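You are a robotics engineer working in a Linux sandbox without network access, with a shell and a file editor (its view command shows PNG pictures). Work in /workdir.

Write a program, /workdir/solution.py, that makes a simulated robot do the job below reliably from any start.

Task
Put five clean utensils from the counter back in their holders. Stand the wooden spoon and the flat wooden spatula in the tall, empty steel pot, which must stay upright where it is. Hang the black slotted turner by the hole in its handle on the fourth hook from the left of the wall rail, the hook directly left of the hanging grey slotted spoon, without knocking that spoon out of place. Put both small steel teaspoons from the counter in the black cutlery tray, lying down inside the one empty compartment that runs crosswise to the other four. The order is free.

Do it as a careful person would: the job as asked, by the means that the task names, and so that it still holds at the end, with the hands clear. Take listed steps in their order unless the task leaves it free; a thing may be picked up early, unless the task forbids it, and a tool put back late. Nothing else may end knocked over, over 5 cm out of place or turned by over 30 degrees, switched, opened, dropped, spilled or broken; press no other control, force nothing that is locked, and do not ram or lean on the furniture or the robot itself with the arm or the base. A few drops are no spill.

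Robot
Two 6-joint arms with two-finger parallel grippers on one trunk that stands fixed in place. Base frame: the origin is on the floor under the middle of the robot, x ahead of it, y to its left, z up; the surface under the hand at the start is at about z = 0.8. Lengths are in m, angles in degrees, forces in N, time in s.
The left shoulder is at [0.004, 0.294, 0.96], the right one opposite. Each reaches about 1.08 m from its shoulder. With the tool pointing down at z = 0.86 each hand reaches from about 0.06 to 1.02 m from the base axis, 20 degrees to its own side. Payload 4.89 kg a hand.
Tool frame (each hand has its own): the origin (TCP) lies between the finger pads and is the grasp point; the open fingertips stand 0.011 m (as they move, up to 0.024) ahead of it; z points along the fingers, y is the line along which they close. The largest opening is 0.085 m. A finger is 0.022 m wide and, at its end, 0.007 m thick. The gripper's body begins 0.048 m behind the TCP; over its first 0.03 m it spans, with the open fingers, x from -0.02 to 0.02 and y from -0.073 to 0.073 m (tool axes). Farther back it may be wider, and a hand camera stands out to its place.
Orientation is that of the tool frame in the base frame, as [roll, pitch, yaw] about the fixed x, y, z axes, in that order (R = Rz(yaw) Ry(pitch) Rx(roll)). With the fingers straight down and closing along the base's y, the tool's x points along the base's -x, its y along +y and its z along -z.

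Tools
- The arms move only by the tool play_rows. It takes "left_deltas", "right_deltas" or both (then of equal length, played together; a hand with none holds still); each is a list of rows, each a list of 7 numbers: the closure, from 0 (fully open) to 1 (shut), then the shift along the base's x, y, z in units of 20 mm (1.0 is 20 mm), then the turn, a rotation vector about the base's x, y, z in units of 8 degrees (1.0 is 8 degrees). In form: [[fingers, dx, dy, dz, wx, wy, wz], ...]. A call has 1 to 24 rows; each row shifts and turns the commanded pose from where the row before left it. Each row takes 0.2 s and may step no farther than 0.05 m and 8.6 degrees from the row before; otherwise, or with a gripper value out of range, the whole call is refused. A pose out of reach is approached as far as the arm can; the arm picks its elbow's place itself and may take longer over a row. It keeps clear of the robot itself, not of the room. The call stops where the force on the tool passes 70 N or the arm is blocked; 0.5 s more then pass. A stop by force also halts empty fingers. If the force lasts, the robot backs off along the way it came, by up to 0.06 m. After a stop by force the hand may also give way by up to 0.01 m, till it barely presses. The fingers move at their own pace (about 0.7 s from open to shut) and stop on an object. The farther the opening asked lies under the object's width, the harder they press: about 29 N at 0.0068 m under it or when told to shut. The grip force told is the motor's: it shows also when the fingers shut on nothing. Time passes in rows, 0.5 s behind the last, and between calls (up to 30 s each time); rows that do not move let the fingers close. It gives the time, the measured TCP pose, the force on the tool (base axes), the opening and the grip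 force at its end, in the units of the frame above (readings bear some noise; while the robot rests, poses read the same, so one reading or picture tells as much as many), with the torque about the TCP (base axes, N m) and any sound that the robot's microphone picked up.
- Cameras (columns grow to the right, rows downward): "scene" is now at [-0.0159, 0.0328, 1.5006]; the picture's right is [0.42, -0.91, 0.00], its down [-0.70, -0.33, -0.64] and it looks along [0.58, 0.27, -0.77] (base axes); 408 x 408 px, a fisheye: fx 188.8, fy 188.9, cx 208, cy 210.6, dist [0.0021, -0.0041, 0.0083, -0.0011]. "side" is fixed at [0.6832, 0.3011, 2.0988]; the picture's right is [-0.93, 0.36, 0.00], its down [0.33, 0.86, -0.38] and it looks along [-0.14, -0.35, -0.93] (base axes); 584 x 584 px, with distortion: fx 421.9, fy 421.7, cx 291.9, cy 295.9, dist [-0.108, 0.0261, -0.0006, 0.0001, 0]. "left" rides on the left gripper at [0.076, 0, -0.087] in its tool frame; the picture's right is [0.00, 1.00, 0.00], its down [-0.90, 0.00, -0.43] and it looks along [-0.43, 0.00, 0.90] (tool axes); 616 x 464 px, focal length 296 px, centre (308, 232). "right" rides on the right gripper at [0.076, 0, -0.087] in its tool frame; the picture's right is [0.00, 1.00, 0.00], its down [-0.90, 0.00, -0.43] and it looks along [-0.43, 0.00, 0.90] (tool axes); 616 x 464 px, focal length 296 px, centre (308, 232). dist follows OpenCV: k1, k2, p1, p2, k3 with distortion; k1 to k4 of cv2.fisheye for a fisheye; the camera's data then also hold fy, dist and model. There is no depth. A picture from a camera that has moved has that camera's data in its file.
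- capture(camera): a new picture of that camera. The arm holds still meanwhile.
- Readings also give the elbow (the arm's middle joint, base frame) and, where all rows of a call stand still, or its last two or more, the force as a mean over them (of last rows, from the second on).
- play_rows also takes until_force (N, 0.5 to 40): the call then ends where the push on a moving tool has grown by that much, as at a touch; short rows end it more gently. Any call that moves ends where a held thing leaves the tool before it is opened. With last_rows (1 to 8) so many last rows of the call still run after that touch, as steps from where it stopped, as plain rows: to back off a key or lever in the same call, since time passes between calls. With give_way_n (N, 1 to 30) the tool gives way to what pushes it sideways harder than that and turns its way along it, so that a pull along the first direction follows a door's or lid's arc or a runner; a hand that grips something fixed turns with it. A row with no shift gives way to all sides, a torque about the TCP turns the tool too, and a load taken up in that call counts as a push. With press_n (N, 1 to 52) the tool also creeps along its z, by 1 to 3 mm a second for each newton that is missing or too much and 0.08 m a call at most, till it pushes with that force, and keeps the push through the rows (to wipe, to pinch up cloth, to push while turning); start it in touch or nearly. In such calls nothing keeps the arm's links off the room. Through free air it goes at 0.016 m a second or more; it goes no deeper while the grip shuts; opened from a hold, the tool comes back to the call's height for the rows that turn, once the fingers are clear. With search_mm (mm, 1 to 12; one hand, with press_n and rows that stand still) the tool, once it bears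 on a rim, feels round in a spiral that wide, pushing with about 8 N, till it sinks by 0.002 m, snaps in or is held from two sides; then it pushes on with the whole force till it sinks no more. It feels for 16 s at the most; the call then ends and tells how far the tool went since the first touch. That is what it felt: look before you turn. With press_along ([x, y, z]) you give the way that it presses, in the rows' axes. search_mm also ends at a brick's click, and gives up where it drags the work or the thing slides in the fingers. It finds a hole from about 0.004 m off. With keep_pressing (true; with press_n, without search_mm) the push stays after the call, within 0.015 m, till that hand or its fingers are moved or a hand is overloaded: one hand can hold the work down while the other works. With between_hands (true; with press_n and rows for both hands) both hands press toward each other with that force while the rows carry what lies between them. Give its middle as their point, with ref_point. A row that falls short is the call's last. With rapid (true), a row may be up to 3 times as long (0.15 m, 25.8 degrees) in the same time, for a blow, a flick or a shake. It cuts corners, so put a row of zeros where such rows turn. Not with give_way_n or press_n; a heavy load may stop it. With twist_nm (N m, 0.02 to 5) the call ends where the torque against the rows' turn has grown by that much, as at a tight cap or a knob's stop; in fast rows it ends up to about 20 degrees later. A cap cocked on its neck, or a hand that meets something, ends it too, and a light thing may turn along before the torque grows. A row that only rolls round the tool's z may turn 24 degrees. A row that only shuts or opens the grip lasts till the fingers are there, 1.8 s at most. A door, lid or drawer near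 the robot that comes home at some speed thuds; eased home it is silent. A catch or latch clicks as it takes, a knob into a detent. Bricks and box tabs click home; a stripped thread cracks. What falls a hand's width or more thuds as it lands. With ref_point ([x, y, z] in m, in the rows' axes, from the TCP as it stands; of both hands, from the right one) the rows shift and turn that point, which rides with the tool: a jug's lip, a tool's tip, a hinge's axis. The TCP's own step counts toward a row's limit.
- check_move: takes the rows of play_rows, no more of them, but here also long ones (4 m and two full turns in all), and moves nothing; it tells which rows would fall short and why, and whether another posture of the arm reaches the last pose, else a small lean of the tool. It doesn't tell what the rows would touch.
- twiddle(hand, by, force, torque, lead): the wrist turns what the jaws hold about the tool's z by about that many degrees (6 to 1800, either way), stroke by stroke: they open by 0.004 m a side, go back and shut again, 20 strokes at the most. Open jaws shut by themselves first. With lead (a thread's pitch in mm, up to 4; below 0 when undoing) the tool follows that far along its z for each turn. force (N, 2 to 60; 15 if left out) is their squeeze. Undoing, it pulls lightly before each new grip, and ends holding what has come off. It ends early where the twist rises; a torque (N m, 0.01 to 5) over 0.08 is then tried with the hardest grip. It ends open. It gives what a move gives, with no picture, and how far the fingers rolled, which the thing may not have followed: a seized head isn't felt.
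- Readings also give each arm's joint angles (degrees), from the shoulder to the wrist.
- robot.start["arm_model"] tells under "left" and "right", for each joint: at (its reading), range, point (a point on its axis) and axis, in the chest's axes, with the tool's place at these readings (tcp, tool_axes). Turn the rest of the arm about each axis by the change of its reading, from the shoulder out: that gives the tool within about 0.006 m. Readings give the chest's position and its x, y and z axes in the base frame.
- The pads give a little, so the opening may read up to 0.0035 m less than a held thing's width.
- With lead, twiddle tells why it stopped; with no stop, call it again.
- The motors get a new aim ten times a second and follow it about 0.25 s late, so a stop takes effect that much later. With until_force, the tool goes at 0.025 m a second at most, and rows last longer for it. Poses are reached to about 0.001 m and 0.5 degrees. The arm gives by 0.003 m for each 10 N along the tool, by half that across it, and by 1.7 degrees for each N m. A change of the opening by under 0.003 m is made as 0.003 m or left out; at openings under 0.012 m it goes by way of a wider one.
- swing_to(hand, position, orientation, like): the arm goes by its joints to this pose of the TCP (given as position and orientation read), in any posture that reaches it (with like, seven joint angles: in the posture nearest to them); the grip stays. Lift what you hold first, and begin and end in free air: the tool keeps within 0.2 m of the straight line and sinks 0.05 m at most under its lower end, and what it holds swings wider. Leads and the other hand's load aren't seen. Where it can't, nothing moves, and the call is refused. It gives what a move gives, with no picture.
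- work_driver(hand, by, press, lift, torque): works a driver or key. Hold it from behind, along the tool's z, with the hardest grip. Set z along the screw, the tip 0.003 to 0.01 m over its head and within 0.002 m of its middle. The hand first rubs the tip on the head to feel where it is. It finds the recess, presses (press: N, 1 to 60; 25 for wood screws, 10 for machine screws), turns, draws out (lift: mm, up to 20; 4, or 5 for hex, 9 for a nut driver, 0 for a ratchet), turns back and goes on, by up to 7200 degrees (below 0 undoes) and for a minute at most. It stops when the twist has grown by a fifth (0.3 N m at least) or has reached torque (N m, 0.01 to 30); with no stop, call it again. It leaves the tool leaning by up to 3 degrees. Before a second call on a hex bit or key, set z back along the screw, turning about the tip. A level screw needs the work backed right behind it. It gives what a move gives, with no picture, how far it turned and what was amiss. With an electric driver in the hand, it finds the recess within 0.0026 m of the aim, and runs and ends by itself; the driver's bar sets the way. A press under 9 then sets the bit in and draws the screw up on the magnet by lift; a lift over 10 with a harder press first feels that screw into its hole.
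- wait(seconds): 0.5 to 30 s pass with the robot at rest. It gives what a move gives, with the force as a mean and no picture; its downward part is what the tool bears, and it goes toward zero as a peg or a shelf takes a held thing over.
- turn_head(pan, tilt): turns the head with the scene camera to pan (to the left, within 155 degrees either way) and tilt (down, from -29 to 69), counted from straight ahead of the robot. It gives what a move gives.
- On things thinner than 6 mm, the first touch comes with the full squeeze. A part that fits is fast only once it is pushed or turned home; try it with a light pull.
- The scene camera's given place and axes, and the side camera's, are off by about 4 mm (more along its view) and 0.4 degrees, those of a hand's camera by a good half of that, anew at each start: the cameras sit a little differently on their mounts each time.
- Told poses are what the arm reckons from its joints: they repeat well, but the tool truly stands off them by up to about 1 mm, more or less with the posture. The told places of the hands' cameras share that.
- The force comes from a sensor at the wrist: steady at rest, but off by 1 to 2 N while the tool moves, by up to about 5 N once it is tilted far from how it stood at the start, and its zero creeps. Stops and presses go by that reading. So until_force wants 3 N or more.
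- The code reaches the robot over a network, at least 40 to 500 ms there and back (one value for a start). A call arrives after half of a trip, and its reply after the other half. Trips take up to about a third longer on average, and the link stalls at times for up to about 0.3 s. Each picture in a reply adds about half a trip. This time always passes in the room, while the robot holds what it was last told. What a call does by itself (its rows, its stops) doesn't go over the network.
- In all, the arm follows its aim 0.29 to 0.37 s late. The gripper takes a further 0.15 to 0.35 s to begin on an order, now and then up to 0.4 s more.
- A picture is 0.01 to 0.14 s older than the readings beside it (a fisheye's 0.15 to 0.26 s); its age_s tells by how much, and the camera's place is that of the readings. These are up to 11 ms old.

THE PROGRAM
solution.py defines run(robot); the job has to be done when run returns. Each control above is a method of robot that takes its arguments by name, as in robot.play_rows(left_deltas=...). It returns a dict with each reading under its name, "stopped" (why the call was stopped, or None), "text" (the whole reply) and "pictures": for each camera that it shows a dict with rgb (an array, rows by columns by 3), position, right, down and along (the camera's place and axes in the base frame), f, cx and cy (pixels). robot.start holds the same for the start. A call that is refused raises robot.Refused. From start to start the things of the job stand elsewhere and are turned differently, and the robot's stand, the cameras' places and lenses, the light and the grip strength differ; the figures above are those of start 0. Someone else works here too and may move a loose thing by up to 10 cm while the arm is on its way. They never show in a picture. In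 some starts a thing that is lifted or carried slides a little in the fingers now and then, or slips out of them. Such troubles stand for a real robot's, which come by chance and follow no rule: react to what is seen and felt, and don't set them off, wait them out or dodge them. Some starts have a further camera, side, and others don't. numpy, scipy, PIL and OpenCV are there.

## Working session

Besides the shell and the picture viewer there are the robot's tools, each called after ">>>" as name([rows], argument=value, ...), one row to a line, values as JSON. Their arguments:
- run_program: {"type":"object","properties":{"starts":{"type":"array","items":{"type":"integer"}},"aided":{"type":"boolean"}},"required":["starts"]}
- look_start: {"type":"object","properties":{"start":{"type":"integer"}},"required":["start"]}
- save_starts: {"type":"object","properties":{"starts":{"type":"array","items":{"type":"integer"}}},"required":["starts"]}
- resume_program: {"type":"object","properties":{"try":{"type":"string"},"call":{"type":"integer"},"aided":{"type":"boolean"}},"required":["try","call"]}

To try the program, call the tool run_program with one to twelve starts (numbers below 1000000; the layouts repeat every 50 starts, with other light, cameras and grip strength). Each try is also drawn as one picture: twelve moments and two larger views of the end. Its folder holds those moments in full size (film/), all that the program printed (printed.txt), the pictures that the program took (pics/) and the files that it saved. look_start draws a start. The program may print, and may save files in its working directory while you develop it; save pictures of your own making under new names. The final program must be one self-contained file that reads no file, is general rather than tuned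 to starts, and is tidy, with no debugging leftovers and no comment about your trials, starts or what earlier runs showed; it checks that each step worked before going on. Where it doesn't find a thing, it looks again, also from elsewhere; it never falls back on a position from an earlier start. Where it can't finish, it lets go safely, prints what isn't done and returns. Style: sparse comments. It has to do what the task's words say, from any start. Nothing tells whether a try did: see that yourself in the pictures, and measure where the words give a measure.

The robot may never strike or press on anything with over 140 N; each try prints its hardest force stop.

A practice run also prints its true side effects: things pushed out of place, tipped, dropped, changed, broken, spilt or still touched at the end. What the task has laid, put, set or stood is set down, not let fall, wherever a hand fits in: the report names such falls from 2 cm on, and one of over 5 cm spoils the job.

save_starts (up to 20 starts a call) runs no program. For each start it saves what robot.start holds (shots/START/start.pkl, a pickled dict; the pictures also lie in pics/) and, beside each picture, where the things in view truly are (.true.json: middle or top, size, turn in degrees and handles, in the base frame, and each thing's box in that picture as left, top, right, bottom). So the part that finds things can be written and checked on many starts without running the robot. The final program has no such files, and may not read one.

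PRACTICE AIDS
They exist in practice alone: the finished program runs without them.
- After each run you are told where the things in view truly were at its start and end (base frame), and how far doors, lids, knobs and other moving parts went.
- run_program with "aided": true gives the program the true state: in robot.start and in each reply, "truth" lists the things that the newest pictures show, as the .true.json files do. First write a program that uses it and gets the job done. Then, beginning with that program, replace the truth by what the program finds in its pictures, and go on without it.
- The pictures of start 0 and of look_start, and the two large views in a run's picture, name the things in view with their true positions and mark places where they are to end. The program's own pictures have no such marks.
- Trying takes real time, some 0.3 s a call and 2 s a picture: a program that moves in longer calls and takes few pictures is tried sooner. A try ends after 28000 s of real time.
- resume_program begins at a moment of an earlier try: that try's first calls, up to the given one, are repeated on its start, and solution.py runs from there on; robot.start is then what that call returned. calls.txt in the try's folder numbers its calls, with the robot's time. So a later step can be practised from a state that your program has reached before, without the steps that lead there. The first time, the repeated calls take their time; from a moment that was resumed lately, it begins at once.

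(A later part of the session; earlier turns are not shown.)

```bash
cd /workdir; cat src/a_core.py src/b_arm.py src/c_shapes.py
```

```text
from collections import Counter
from copy import deepcopy
from itertools import product

import cv2
import numpy as np
from scipy import fft, ndimage
from scipy.spatial.distance import cdist
from scipy.spatial.transform import Rotation

X, Y, Z = np.eye(3)
COUNTER = 0.8
TRAVEL = 1.14
FULL_OPENING = 0.085
EMPTY = 0.0015
SLACK = 0.0008
CAMERA = np.array([0.076, 0, -0.087])
CAMERA_AXES = np.array([[0, 1, 0], [-0.90245, 0, -0.4308], [-0.4308, 0, 0.90245]])


class Setback(Exception):
    """A step did not work out; the job may be tried again."""


# ---------------------------------------------------------------- geometry

def unit(v):
    return np.asarray(v, float) / np.linalg.norm(v)


def wrap(degrees):
    return (degrees + 180) % 360 - 180


def spin(vector):
    return Rotation.from_rotvec(vector, degrees=True).as_matrix()


def spin_of(R):
    return Rotation.from_matrix(R).as_rotvec(degrees=True)


def bearing(degrees):
    return spin(Z * degrees)[:, 0]


def azimuth(v):
    return np.degrees(np.arctan2(v[1], v[0]))


def tool(heading, pitch=0.0, roll=0.0):
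    """Fingers down, camera towards heading; pitch swings the fingers towards the camera's side."""
    return spin(Z * heading) @ spin(Y * -pitch) @ spin(X * roll) @ np.diag([1.0, -1.0, -1.0])


def dipped(heading, dip):
    """The turn of a utensil whose head points towards heading and by dip downwards."""
    return spin(Z * heading) @ spin(Y * dip)


def turn_of(poses, axis=Z):
    """The turns of poses (x, y, z, angle about the axis, dip)."""
    return spin(poses[..., 3:4] * axis) @ spin(poses[..., 4:5] * Y)


def camera_at(eye, target):
    """The tool's pose that has its camera, from below the fingers, look from eye at target."""
    along = unit(target - eye)
    right = unit(np.cross(Z, along))
    R = np.column_stack([right, np.cross(along, right), along]) @ CAMERA_AXES
    return eye - R @ CAMERA, R


def swing_and_heading(R):
    axis = np.cross(-Z, R[:, 2])
    size = np.linalg.norm(axis)
    swing = axis * np.degrees(np.arctan2(size, -R[2, 2])) / max(size, 1e-9)
    return swing, azimuth(spin(-swing) @ R[:, 0])


def tip_ahead(opening):
    return np.sqrt(0.0573 ** 2 - (opening / 2 - 0.006) ** 2) - 0.0333


# ---------------------------------------------------------------- arms

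class Arm:
    def __init__(self, robot, readings, side):
        self.robot, self.readings, self.side = robot, readings, side
        self.sign = 1 if side == 'left' else -1
        self.shoulder = np.array([0.06, 0.42 * self.sign, 0.96])
        self.closure = 1 - min(self.width / FULL_OPENING, 1)
        self.aim = self.pose
        self.camera_offset = np.zeros(3)
        self.load = self.lost = None

    def read(self, name):
        return np.array(self.readings[f'{self.side}_{name}'], float)

    @property
    def pose(self):
        return self.read('position'), Rotation.from_euler('xyz', self.read('orientation'), degrees=True).as_matrix()

    @property
    def width(self):
        return float(self.read('gripper_width'))

    def plane(self, p, R):
        """Azimuth of the upright plane in which the arm folds."""
        wrist = p - 0.2422 * R[:, 2] - self.shoulder
        return azimuth(wrist) + self.sign * np.degrees(np.arcsin(0.127 / max(np.hypot(*wrist[:2]), 0.128)))

    def stretch(self, p, R):
        axis = bearing(self.plane(p, R) + 90)
        wrist = p - 0.2422 * R[:, 2] - 0.1 * unit(np.cross(R[:, 2], axis)) + self.sign * 0.127 * axis
        return np.linalg.norm(wrist - self.shoulder)

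    def twist(self, p, R):
        """Roughly the last joint's angle from the middle of its range."""
        return wrap(swing_and_heading(R)[1] - self.plane(p, R) - 180)

    def reaches(self, p, R):
        wrist = p - 0.2422 * R[:, 2]
        own, other = (np.linalg.norm((wrist - self.shoulder * (1, side, 1))[:2]) for side in (1, -1))
        return self.stretch(p, R) <= 0.806 and abs(self.twist(p, R)) <= 160 and own > 0.26 and other > 0.315

    def gets_to(self, p, R):
        """Asks the robot whether the hand can come down to a pose."""
        over = np.r_[p[:2], TRAVEL], R
        return 'fall short' not in self.robot.check_move(**self.rows(self.line(self.aim, over, 3) + self.line(over, (p, R), 2)))['text']

    def rows(self, poses):
        steps = [(self.closure, *(p - before) / 0.02, *spin_of(R @ turn.T) / 8)
                 for (before, turn), (p, R) in zip([self.aim, *poses], poses)]
        return {self.side + '_deltas': np.array(steps).tolist()}

    def play(self, poses, **options):
        """Runs through the poses, one a row. Returns why it stopped early, or None."""
        for first in range(0, len(poses), 24):
            chunk = poses[first:first + 24]
            self.readings.update(self.robot.play_rows(**self.rows(chunk), **options))
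            self.aim = chunk[-1]
            miss, turn = self.pose[0] - self.aim[0], spin_of(self.pose[1] @ self.aim[1].T)
            stopped = self.readings['stopped'] or (np.linalg.norm(miss) > 0.01 or np.linalg.norm(turn) > 4) and 'it fell short'
            # The arm comes to rest a little off its aim, so only a share of a small miss is put down to the aim.
            share = 1 if stopped or np.linalg.norm(miss) > 0.0025 or np.linalg.norm(turn) > 1.5 else 0.25
            self.aim = self.aim[0] + share * miss, spin(share * turn) @ self.aim[1]
            if self.load and self.width < EMPTY:
                self.lost = self.load.utensil, self.load.pose(np.zeros(3))[0]
                self.release(0.014)
                raise Setback(f'the {self.lost[0].name} slipped out')
            if stopped:
                return stopped
        return None

    def line(self, start, end, pace):
        """Poses from start to end, turning the way round that the wrist allows."""
        ends = [np.r_[p, swing_and_heading(R)[0], self.plane(p, R) + 180 + self.twist(p, R)] for p, R in (start, end)]
        change = ends[1] - ends[0]
        turn = np.linalg.norm(change[3:6]) + abs(change[6])
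        count = int(max(np.linalg.norm(change[:3]) / 0.045, turn / 8) / pace) + 1
        return [(v[:3], spin(v[3:6]) @ tool(v[6])) for v in np.linspace(*ends, count + 1)[1:]]

    def move(self, p, R, via=(), pace=1.0):
        stops = [self.aim, *via, (np.array(p), R)]
        poses = [pose for leg in zip(stops, stops[1:]) for pose in self.line(*leg, pace)]
        stopped = self.play(poses + poses[-1:] * 2)
        if stopped:
            raise Setback(f'the {self.side} arm did not get through: {stopped}')

    def shift(self, step, pace=0.5):
        p, R = self.pose
        self.move(p + step, R, pace=pace)

    def rise(self, height):
        if self.pose[0][2] < height - 0.005:
            self.shift(Z * (height - self.pose[0][2]))

    def feel(self, p, R, force=4.0, pace=0.045):
        """Creeps to a pose till it touches something. Returns whether it did."""
        return bool(self.play(self.line(self.aim, (p, R), pace), until_force=force))

    def grip(self, opening):
        self.closure = 1 - opening / FULL_OPENING
        self.play([self.aim] * 2)

    def release(self, room):
        self.load = None
        self.grip(min(self.width + room, FULL_OPENING))

    def travel(self, p, R):
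        """Goes to a pose by way of a height that clears all on the counter. Empty fingers open."""
        here, turn = self.pose
        self.closure = self.closure if self.load else 0
        self.move(p, R, via=[(np.r_[at[:2], TRAVEL], by) for at, by in ((here, turn), (p, R)) if at[2] < TRAVEL - 0.02])

    def park(self):
        place = np.array([0.38, 0.58 * self.sign, TRAVEL])
        if np.linalg.norm(self.pose[0] - place) > 0.01:
            if self.width < FULL_OPENING - 0.005:
                self.shift(-0.1 * self.pose[1][:, 2], pace=0.35)
            self.travel(place, tool(180))

    def look(self, masked=True):
        self.readings.update(self.robot.capture(camera=self.side))
        return View(self.readings['pictures'][self.side], self.pose[1] @ self.camera_offset, self.width if masked else None)

    def look_down(self, eye, heading=180):
        self.travel(eye - tool(heading) @ CAMERA, tool(heading))
        return self.look()

# ---------------------------------------------------------------- what things look like (mm)

class Shape:
    """An outline, as parts that must all show, each a list of strokes with the thing to their left.
    Polarity says how surely the thing is brighter (up to 1) or darker (down to -1) than what is behind it,
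    strictness how much its weakest part counts."""

    def __init__(self, parts, channel='grey', polarity=0.0, strictness=0.5, step=0.002, R=np.eye(3)):
        points, tangents, labels = [], [], []
        for label, strokes in enumerate(parts):
            for stroke in strokes:
                stroke = np.asarray(stroke, float) @ R.T / 1000
                run = np.r_[0, np.cumsum(np.linalg.norm(np.diff(stroke, axis=0), axis=1))]
                at = np.linspace(0, run[-1], max(int(run[-1] / step), 3) + 1)
                knots = np.column_stack([np.interp(at, run, column) for column in stroke.T])
                chords = np.diff(knots, axis=0)
                points.append(knots[:-1] + chords / 2)
                tangents.append(chords / np.linalg.norm(chords, axis=1, keepdims=True))
                labels += [label] * len(chords)
        self.points, self.tangents, self.labels = np.vstack(points), np.vstack(tangents), np.array(labels)
        self.reach = np.linalg.norm(self.points[:, :2], axis=1).max()
        self.round = np.linalg.norm(self.points[:, :2], axis=1).min() > 0.9 * self.reach
        self.channel, self.weights, self.strictness = channel, (polarity, 1 - abs(polarity)), strictness

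    def at(self, pose):
        return self.points @ turn_of(pose).T + pose[:3]


def sides(sections, sight=-Z):
    """Both edges of a body along x as seen along sight; sections are (x, half width, half thickness, height)."""
    x, wide, thick, height = np.array(sections, float).T
    _, ny, nz = unit(np.cross(X, sight))
    extent = np.hypot(wide * ny, thick * nz) + 1e-9
    middle = np.column_stack([x, 0 * x, height])
    aside = np.column_stack([0 * x, wide ** 2 * ny / extent, thick ** 2 * nz / extent])
    return [middle - aside, (middle + aside)[::-1]]


def oval(centre, length, width, thickness, height):
    t = np.radians(np.linspace(165, 0, 23))
    return [(centre + length * c, width * s, thickness * s, height) for c, s in zip(np.cos(t), np.sin(t))]


def ridge(line, width, sight=-Z):
    """Both edges of a thin bar along a line of points."""
    line = np.array(line, float)
    aside = np.cross(sight, np.gradient(line, axis=0))
    aside *= width / 2 / np.linalg.norm(aside, axis=1, keepdims=True)
    return [line + aside, (line - aside)[::-1]]


def ring(radius, width, height):
    quarters = [[bearing(a) * (radius - width / 2) + Z * height for a in range(q, q + 91, 6)] for q in range(0, 360, 90)]
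    return Shape([ridge(quarter, width) for quarter in quarters], polarity=0.5, step=0.004)


class Utensil:
    """A kind of utensil. Its body runs along x towards the head. It may look one way from afar and another from close
    by, and needs the least scores from afar, from above and from between the fingers. It may be gripped at the spots
    (m along x), tilted by (pitch, roll), with the camera turned by one of the flips from the head's side; the first of
    each is best."""

    def __init__(self, name, body, looks, least, cell, spots, tilts, flips=(0,), slots=(), close_looks=None):
        self.name, self.body, self.looks = name, [np.array(part, float) for part in body], looks
        self.least, self.cell, self.spots, self.tilts, self.flips = least, cell, spots, tilts, flips
        parts = [*map(sides, body[:-1]), sides(body[-1]) + list(slots)]
        self.lying, self.close = Shape(parts, *looks), Shape(parts, *(close_looks or looks))

    def section(self, spot):
        """Width and height of the middle at a spot, in m."""
        table = np.vstack(self.body) / 1000
        return 2 * np.interp(spot, table[:, 0], table[:, 1]), np.interp(spot, table[:, 0], table[:, 3])

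    def outline(self, R, sight, anchor, last=np.inf, looks=None, step=0.002):
        """The body up to x = last, turned by R and seen along sight, from a point on it."""
        parts = [part[part[:, 0] <= last] - 1000 * np.array([anchor[0], 0, 0, anchor[2]]) for part in self.body]
        return Shape([sides(part, R.T @ sight) for part in parts if len(part) > 1], *(looks or self.looks), step=step, R=R)


TEASPOON = Utensil(
    'teaspoon',
    [[(-70, 0, 0, 1), (-68, 3.2, 1, 1), (-60, 4.2, 1, 1), (-40, 3.7, 1, 3), (-15, 3, 1, 7), (5, 2.2, 1, 11), (20, 2.2, 1, 13)],
     oval(46, 24, 14.5, 1, 10.5)],
    ('steel', 0.6), (0.38, 0.28, 0.15), 0.0015, (-0.01, -0.019, 0.0, -0.035, -0.05),
    list(product((0, 15, 30, 45), (0, 6, -6, 12, -12))), flips=(0, 180), close_looks=('grey', 0.25, 0.0))
SPOON = Utensil(
    'wooden spoon',
    [[(-150, 0, 0, 6), (-148, 5, 4, 6), (-143, 7, 5.5, 6), (-10, 6.2, 5.5, 6), (64, 5.8, 5.5, 6)], oval(107, 43.5, 24.5, 4, 8)],
    ('wood', 0.7), (0.55, 0.62, 0.55), 0.003, (-0.055, -0.035, -0.075, -0.095, 0.045), [(0, 0), (0, 10), (0, -10)])
SPATULA = Utensil(
    'wooden spatula',
    [[(-151, 0, 0, 6), (-148, 7, 4, 6), (-139, 9.7, 5.5, 6), (-126, 9, 5.5, 6), (-112, 6.8, 5.5, 6), (-10, 6.2, 5.2, 6),
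      (73, 5.7, 5, 6)], [(75, 6, 3, 5), (103, 28.5, 4, 6), (144, 28.5, 1, 10), (149, 0, 0, 10)]],
    SPOON.looks, SPOON.least, SPOON.cell, SPOON.spots, SPOON.tilts)
TURNER = Utensil(
    'turner',
    [[(-168, 0, 0, 8), (-167.5, 3.3, 2.5, 8), (-166, 6.3, 4.3, 8), (-162, 10, 6, 8.2), (-155, 12.2, 7, 8.5),
      (-135, 12.7, 7.7, 9.3), (-110, 12.3, 7.6, 10.3), (-80, 10.5, 7, 11.5), (-44, 8, 6, 13)],
     [(-42, 4, 3, 13), (0, 4, 3, 17), (48, 4, 3, 10)],
     [(60, 22, 1, 7), (85, 36, 1, 4), (150, 40, 1, 2), (161, 32, 1, 2), (163, 0, 0, 2)]],
    ('grey', 0.0), (0.3, 0.3, 0.25), 0.0025, (-0.024, -0.014), [(-25, 0), (-15, 0)],
    slots=[edge for y in (-20, -6.6, 6.6, 20) for edge in ridge([(90, y, 4), (141, y, 2)], 4)])
HOLE = np.array([-0.155, 0, 0.0085])
FOOT = np.array([0.15, 0, 0.005])

TRAY = Shape([[edge for y in (-177, 177) for edge in ridge([(-125, y, 50), (125, y, 50)], 6)],
              [edge for x in (-142, 142) for edge in ridge([(x, -160, 50), (x, 160, 50)], 6)],
              ridge([(-130, 105, 44), (130, 105, 44)], 3),
              [edge for x in (-68, 0, 68) for edge in ridge([(x, -165, 44), (x, 100, 44)], 3)]], polarity=0.3, step=0.005)
COMPARTMENT = np.array([0, 0.138, 0.004])
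POT, BOWL, DISH = ring(63, 5.5, 116), ring(112, 6, 64), ring(84, 4, 28)
SCALES = Shape([[[(-99, -87, 15), (99, -87, 15)]], [[(111, -75, 15), (111, 75, 15)]],
                [[(99, 87, 15), (-99, 87, 15)]], [[(-111, 75, 15), (-111, -75, 15)]]], polarity=1.0, step=0.004)


def hook_shape(sight):
    """A rail hook from its free tip: prong, stem and, from the side, the seat between them."""
    prong = [(0, 0, 0), (1.3, 0, -12.4), (2.2, 0, -15.4), (4.6, 0, -18), (8.3, 0, -19)]
    seat = [(8.3, 0, -19), (21.5, 0, -19), (25, 0, -18), (27.6, 0, -15.5), (28.5, 0, -12)]
    stem = [(28.5, 0, -12), (28.5, 0, 28)]
    lines = (prong, seat, stem) if abs(sight[1]) > 0.5 else (prong[:3], stem)
    return Shape([ridge(line, 3.5, sight) for line in lines], 'fine', step=0.001)


def finger_shape(R):
    """The open fingers' pads as their own camera sees them."""
    strokes = [[(-11, 42.5, -18), (-11, 42.5, 5)], [(-7, 42.5, 11), (7, 42.5, 11)], [(9.8, 43.5, 9.8), (9.8, 48.5, 9.8)],
               [(11, 49.5, 6), (11, 49.5, 1)]]
    pads = [[np.array(stroke)[::-side] * [1, side, 1] for stroke in strokes] for side in (1, -1)]
    return Shape(pads, 'grey', -1.0, step=0.0007, R=R)
```

```bash
cd /workdir; cat src/d_view.py src/e_grasp.py
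```

```text
# ---------------------------------------------------------------- seeing

def edge_field(image, blur, knee):
    """Per pixel the way to the brighter side, as a vector that is the longer, up to 1, the clearer the edge."""
    smooth = cv2.GaussianBlur(image, (0, 0), blur)
    slope = np.dstack([cv2.Sobel(smooth, cv2.CV_32F, *order, scale=blur / 8) for order in ((1, 0), (0, 1))])
    return slope / (np.linalg.norm(slope, axis=2, keepdims=True) + knee)


class View:
    """A hand camera's picture. Poses of shapes in it are (x, y, z, angle about an axis, dip)."""

    def __init__(self, picture, offset, opening=None):
        self.origin = np.array(picture['position']) + offset
        self.axes = np.array([picture[key] for key in ('right', 'down', 'along')], float)
        self.f, self.centre = picture['f'], np.array([picture['cx'], picture['cy']]) - 0.5
        rgb = picture['rgb'].astype(np.float32)
        self.clear = np.ones(rgb.shape[:2], np.float32)
        if opening is not None:
            self.mask_fingers(opening)
        plain = rgb.mean(2)
        grey = np.log(plain + 12)
        ground = rgb[(self.clear > 0) & (plain <= np.median(plain[self.clear > 0]))].mean(0) + 5
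        wood = np.clip((rgb[..., 0] - rgb[..., 2] * ground[0] / ground[2]) / 60, 0, None)
        self.images = {'grey': grey, 'wood': wood, 'steel': grey - np.minimum(wood, 1.2), 'fine': plain / 500}
        self.fields = {}

    def mask_fingers(self, opening):
        half, tip = opening / 2, tip_ahead(opening)
        slabs = [[(0.011, half - 0.001, half + 0.009, tip), (0.012, half - 0.001, half + 0.016, tip - 0.04)],
                 [(0.018, half - 0.001, half + 0.03, tip - 0.04), (0.022, half - 0.001, 0.076, -0.07)]]
        for slab in slabs:
            for side in (1, -1):
                corners = np.array([(end * x, side * y, z) for x, *ys, z in slab for y in ys for end in (1, -1)])
                seen = (corners - CAMERA) @ CAMERA_AXES.T
                pixels = self.centre + self.f * seen[:, :2] / seen[:, 2:]
                cv2.fillConvexPoly(self.clear, cv2.convexHull(pixels.astype(np.int32)), 0)
        self.clear[-18:] = 0

    def hide(self, points, channel=None):
        """Takes what an outline covers out of sight, or only out of one channel."""
        cv2.fillConvexPoly(self.images.get(channel, self.clear), cv2.convexHull(np.rint(self.project(points)).astype(np.int32)), 0)
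        self.fields = {}

    def project(self, points):
        seen = (points - self.origin) @ self.axes.T
        return self.centre + self.f * seen[..., :2] / np.maximum(seen[..., 2:], 1e-3)

    def sample(self, image, pixels):
        grid = np.clip(pixels, -9, 9999).astype(np.float32).reshape(-1, pixels.shape[-2], 2)
        return cv2.remap(image, grid, None, cv2.INTER_LINEAR).reshape(pixels.shape[:-1] + image.shape[2:])

    def agreement(self, shape, poses, blur, axis=Z):
        """For each pose, how well each point of the outline lies along an edge."""
        key = shape.channel, blur
        if key not in self.fields:
            self.fields[key] = edge_field(self.images[shape.channel], blur, 0.03) * self.clear[..., None]
        turns = turn_of(poses, axis).swapaxes(1, 2)
        points = shape.points @ turns + poses[:, None, :3]
        pixels = self.project(points)
        along = self.project(points + 0.0005 * shape.tangents @ turns) - pixels
        edges = self.sample(self.fields[key], pixels)
        strength = np.hypot(edges[..., 0], edges[..., 1])
        cosine = edges[..., 0] * along[..., 1] - edges[..., 1] * along[..., 0]
        cosine /= strength * np.hypot(along[..., 0], along[..., 1]) + 1e-9
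        return strength * (shape.weights[0] * cosine + shape.weights[1] * (2 * cosine ** 2 - 1))

    def parts(self, shape, pose, axis=Z):
        """For each part its mean agreement and the share of it that is in sight."""
        def pixels(points):
            return self.project(points @ turn_of(pose, axis).T + pose[:3])

        agree = self.agreement(shape, pose[None], 1.0, axis)[0]
        seen = self.sample(self.clear, pixels(shape.points))
        if shape.channel == 'steel':
            around = [shape.points + gap * np.cross(shape.tangents, Z) for gap in (0.004, 0.007, 0.01)]
            shades = self.sample(self.images['steel'], pixels(np.array([shape.points * [1, 0.4, 1], *around])))
            agree = (agree + seen * np.tanh((shades[0] - shades[1:].max(0)) / 0.3)) / 2
        sizes, in_sight = np.bincount(shape.labels), np.bincount(shape.labels, seen)
        return np.bincount(shape.labels, agree) / np.maximum(in_sight, 0.4 * sizes), in_sight / sizes

    def score(self, shape, pose, axis=Z, whole=True):
        """From 0 (chance) to 1, held down by the weakest part. Unless whole, parts out of sight do not count."""
        parts, shares = self.parts(shape, pose, axis)
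        parts = parts if whole else parts[shares > 0.3]
        return parts.mean() + shape.strictness * (parts.min() - parts.mean()) if len(parts) else 0.0

    def search(self, shape, area, cell, count):
        """Likely poses of a shape that lies on the counter, within area (x0, x1, y0, y1)."""
        pad = int(shape.reach / cell) + 2
        xs, ys = (np.arange(area[i] - pad * cell, area[i + 1] + pad * cell, cell) for i in (0, 2))
        height = COUNTER + shape.points[:, 2].mean()
        pixels = self.project(np.stack([*np.meshgrid(xs, ys), np.full((len(ys), len(xs)), height)], -1))
        blur = 0.35 * cell * self.f / (self.origin[2] - height)
        field = edge_field(self.sample(cv2.GaussianBlur(self.images[shape.channel], (0, 0), blur), pixels), 0.8, 0.03)
        field = (field[..., 1] - 1j * field[..., 0]) * cv2.erode(self.sample(self.clear, pixels), np.ones((5, 5)))
        size = [cv2.getOptimalDFTSize(n) for n in field.shape]
        spectra = [fft.fft2(harmonic, size) for harmonic in (field, field ** 2 / (abs(field) + 1e-6))]
        best = np.full((len(ys) - 2 * pad, len(xs) - 2 * pad), -np.inf, np.float32)
        best_yaw = np.zeros_like(best)
        for yaw in np.arange(0, 360, 360 if shape.round else np.degrees(1.3 * cell / shape.reach)):
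            turn = spin(Z * -yaw)
            spots = np.rint((shape.points @ turn)[:, 1::-1] / cell).astype(int)
            tangents = shape.tangents @ turn @ [1, 1j, 0]
            total = 0
            for power, (weight, spectrum) in enumerate(zip(shape.weights, spectra), 1):
                if weight:
                    stencil = np.zeros(size, np.complex64)
                    np.add.at(stencil, tuple(spots.T), weight * tangents ** power)
                    total = total + spectrum * fft.fft2(stencil).conj()
            match = fft.ifft2(total).real[pad:len(ys) - pad, pad:len(xs) - pad]
            best_yaw[match > best] = yaw
            best = np.maximum(best, match)
        peaks = np.argwhere(best == ndimage.maximum_filter(best, int(0.02 / cell)))
        peaks = peaks[np.argsort(-best[tuple(peaks.T)])[:count]]
        return [self.settle(shape, (xs[j + pad], ys[i + pad], COUNTER, best_yaw[i, j])) for i, j in peaks]

    def settle(self, shape, pose, span=0.0):
        """The best fitting pose on the counter near the given one."""
        moves = [X, Y] if shape.round else [X, Y, turning(shape.reach)]
        return fit([self], shape, pose, moves, [span] * len(moves))


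def turning(radius):
    """The move of a pose's angle that carries a point at this radius by one metre."""
    return 0, 0, 0, np.degrees(1 / radius)


def best_trial(views, shape, trials, blur, axis=Z):
    chunks = np.array_split(trials, len(trials) // 3000 + 1)
    return np.concatenate([sum(view.agreement(shape, chunk, blur, axis).sum(1) for view in views) for chunk in chunks]).argmax()


def fit(views, shape, pose, moves, spans=(), axis=Z):
    """Varies a pose by the moves till the outline fits best, after a scan over the spans (m) of the moves."""
    def mix(ranges):
        return np.stack(np.meshgrid(*ranges), -1).reshape(-1, len(moves)) @ moves

    moves = np.array([np.r_[move, 0, 0][:5] for move in moves])
    pose = np.r_[pose, 0.0, 0.0][:5]
    pixel = np.linalg.norm(views[0].origin - pose[:3]) / views[0].f
    if any(spans):
        trials = pose + mix([np.linspace(-span, span, 2 * int(span / pixel / 2) + 1) * (span > 2 * pixel) for span in spans])
        pose = trials[best_trial(views, shape, trials, 1.5, axis)]
    steps = mix([(0, -pixel, pixel)] * len(moves))
    for blur, size in ((1.5, 1), (1.0, 0.5), (1.0, 0.2)):
        for _ in range(6):
            step = best_trial(views, shape, pose + size * steps, blur, axis)
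            if step == 0:
                break
            pose = pose + size * steps[step]
    return pose


def find(views, shape, cell, least):
    """Places on the counter where a shape shows well in some view, by how much all views support them."""
    found = []
    for view in views:
        x, y, _ = view.origin
        for place in view.search(shape, (max(x - 0.08, 0.17), min(x + 0.34, 0.9), y - 0.3, y + 0.3), cell, 4):
            if view.score(shape, place) > least:
                scores = np.array([other.score(shape, other.settle(shape, place)) for other in views])
                found.append((view.score(shape, place) + np.maximum(scores - 0.3, 0).sum(), place))
    return sorted(found, key=lambda entry: -entry[0])


def overlaps(outline, others):
    return any((cdist(outline[:, :2], other[:, :2]).min(1) < 0.012).mean() > 0.5 for other in others)


def find_new(views, earlier, shape, cell, near):
    """Places near a point, with each end at whatever height, by how much better the views show a shape than earlier ones."""
    def support(views, place):
        return np.mean(sorted(view.score(shape, view.settle(shape, place)) for view in views)[-3:])

    found, lifts = [], np.array(list(product(np.arange(0, 0.13, 0.004), repeat=2))).T
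    moves = [X, Y, Z, turning(shape.reach), (0, *turning(shape.reach))]
    for view in views:
        for place in view.search(shape, np.repeat(near[:2], 2) + (-0.12, 0.12, -0.12, 0.12), cell, 4):
            ends = place[:3] + np.outer((-shape.reach, shape.reach), bearing(place[3]))
            tail, head = (end + np.outer(lift, view.origin - end) / (view.origin[2] - COUNTER) for end, lift in zip(ends, lifts))
            x, y, z = (head - tail).T
            trials = np.column_stack([(tail + head) / 2, azimuth((x, y)), azimuth((np.hypot(x, y), -z))])
            place = fit(views, shape, trials[best_trial(views, shape, trials, 1.5)], moves)
            found.append((support(views, place) - support(earlier, fit(earlier, shape, place, moves)), place))
    return sorted(found, key=lambda entry: -entry[0])


# ---------------------------------------------------------------- grasps

def hand_outline(opening):
    """Points on the gripper and its camera, and where the fingertips close, in the tool's frame."""
    half, tip = opening / 2, tip_ahead(opening)
    corners = np.array([(0.011, 0, tip), (0.011, half + 0.007, tip), (0.011, half + 0.013, tip - 0.008),
                        (0.012, half + 0.013, tip - 0.04), (0.016, half + 0.031, tip - 0.051), (0.016, 0.066, -0.064),
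                        (0.016, 0.066, -0.074), (0.03, 0.045, -0.1), (0.04, 0.04, -0.2)])
    flank = np.vstack([np.linspace(a, b, int(np.linalg.norm(b - a) / 0.006) + 2) for a, b in zip(corners, corners[1:])])
    camera = list(product(np.linspace(-0.06, 0.1, 17), (-0.02, 0, 0.02), [-0.082]))
    return np.vstack([camera, *(flank * (x, y, 1) for x, y in product((-1, 0, 1), (-1, 1)))])


class Grasp:
    """A way to take a lying utensil, or to drag it with the shut fingers set crosswise on it.
    p and R tell where the utensil's frame then stands in the tool's frame."""

    def __init__(self, arm, utensil, place, choice):
        flip, spot, (pitch, roll) = choice
        self.arm, self.utensil, self.place, self.choice = arm, utensil, place, choice
        self.heading = place[3] + flip
        self.width, height = utensil.section(spot)
        self.held = np.array([spot, 0, height])
        self.drags = abs(flip) == 90
        self.opening = 0 if self.drags else self.width + 0.014
        frame, R = turn_of(place), tool(flip, pitch, roll)
        hand = hand_outline(self.opening) @ R.T
        depth = (height + hand[:, 2].min()) / R[2, 2]
        self.touch = place[:3] + frame @ (self.held - depth * R[:, 2]), frame @ R
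        self.hand = self.touch[0] + hand @ frame.T
        self.R = tool(flip, pitch).T
        self.p = Z * (depth + SLACK) - self.R @ self.held

    def possible(self):
        p, R = self.touch
        height = self.place[2] + turn_of(self.place)[2] @ self.held - COUNTER
        return height > 0.005 and R[2, 2] < -0.64 and self.arm.reaches(p + Z * 0.18, R)

    def merit(self, obstacles):
        """The room round the hand in mm, up to what is plenty, less what the choice costs."""
        flip, spot, tilt = self.choice
        above = np.maximum(self.hand[:, 2:] - obstacles[:, 2], 0)
        room = np.hypot(cdist(self.hand[:, :2], obstacles[:, :2]), above).min(initial=0.008)
        cost = 9 + 0.15 * abs(tilt[0]) if self.drags else np.abs(np.subtract(tilt, self.utensil.tilts[0])) @ (0.15, 0.4) + flip / 200
        cost += 50 * abs(spot - self.utensil.spots[0]) + abs(self.arm.twist(*self.touch)) / 200
        return np.interp(1000 * room, (0, 4, 8), (-20, 4, 8)) - cost

    def pose(self, point):
        """Where a point of the held utensil is, and how the utensil is turned."""
        p, R = self.arm.pose
        return p + R @ (self.p + self.R @ point), R @ self.R

    def hand_for(self, point, p, R):
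        """The tool's pose that brings a point of the utensil to p, with the utensil turned by R."""
        R = R @ self.R.T
        return p - R @ (self.p + self.R @ point), R

    def sight(self, view, anchor, spans, least, **outline):
        """Corrects p and R from a picture. Spans (m): along and above the utensil, and its pivoting."""
        at, R = self.pose(anchor)
        shape = self.utensil.outline(R, unit(at - view.origin), anchor, **outline)
        moves = [move for move, span in zip([R[:, 0], R[:, 2], turning(shape.reach)], spans) if span]
        pose = fit([view], shape, at, moves, [span for span in spans if span], R[:, 1])
        if view.score(shape, pose, R[:, 1], whole=False) < least:
            return False
        R = spin(R[:, 1] * pose[3]) @ R
        p, hand = self.arm.pose
        self.p, self.R = hand.T @ (pose[:3] - R @ anchor - p), hand.T @ R
        return True
```

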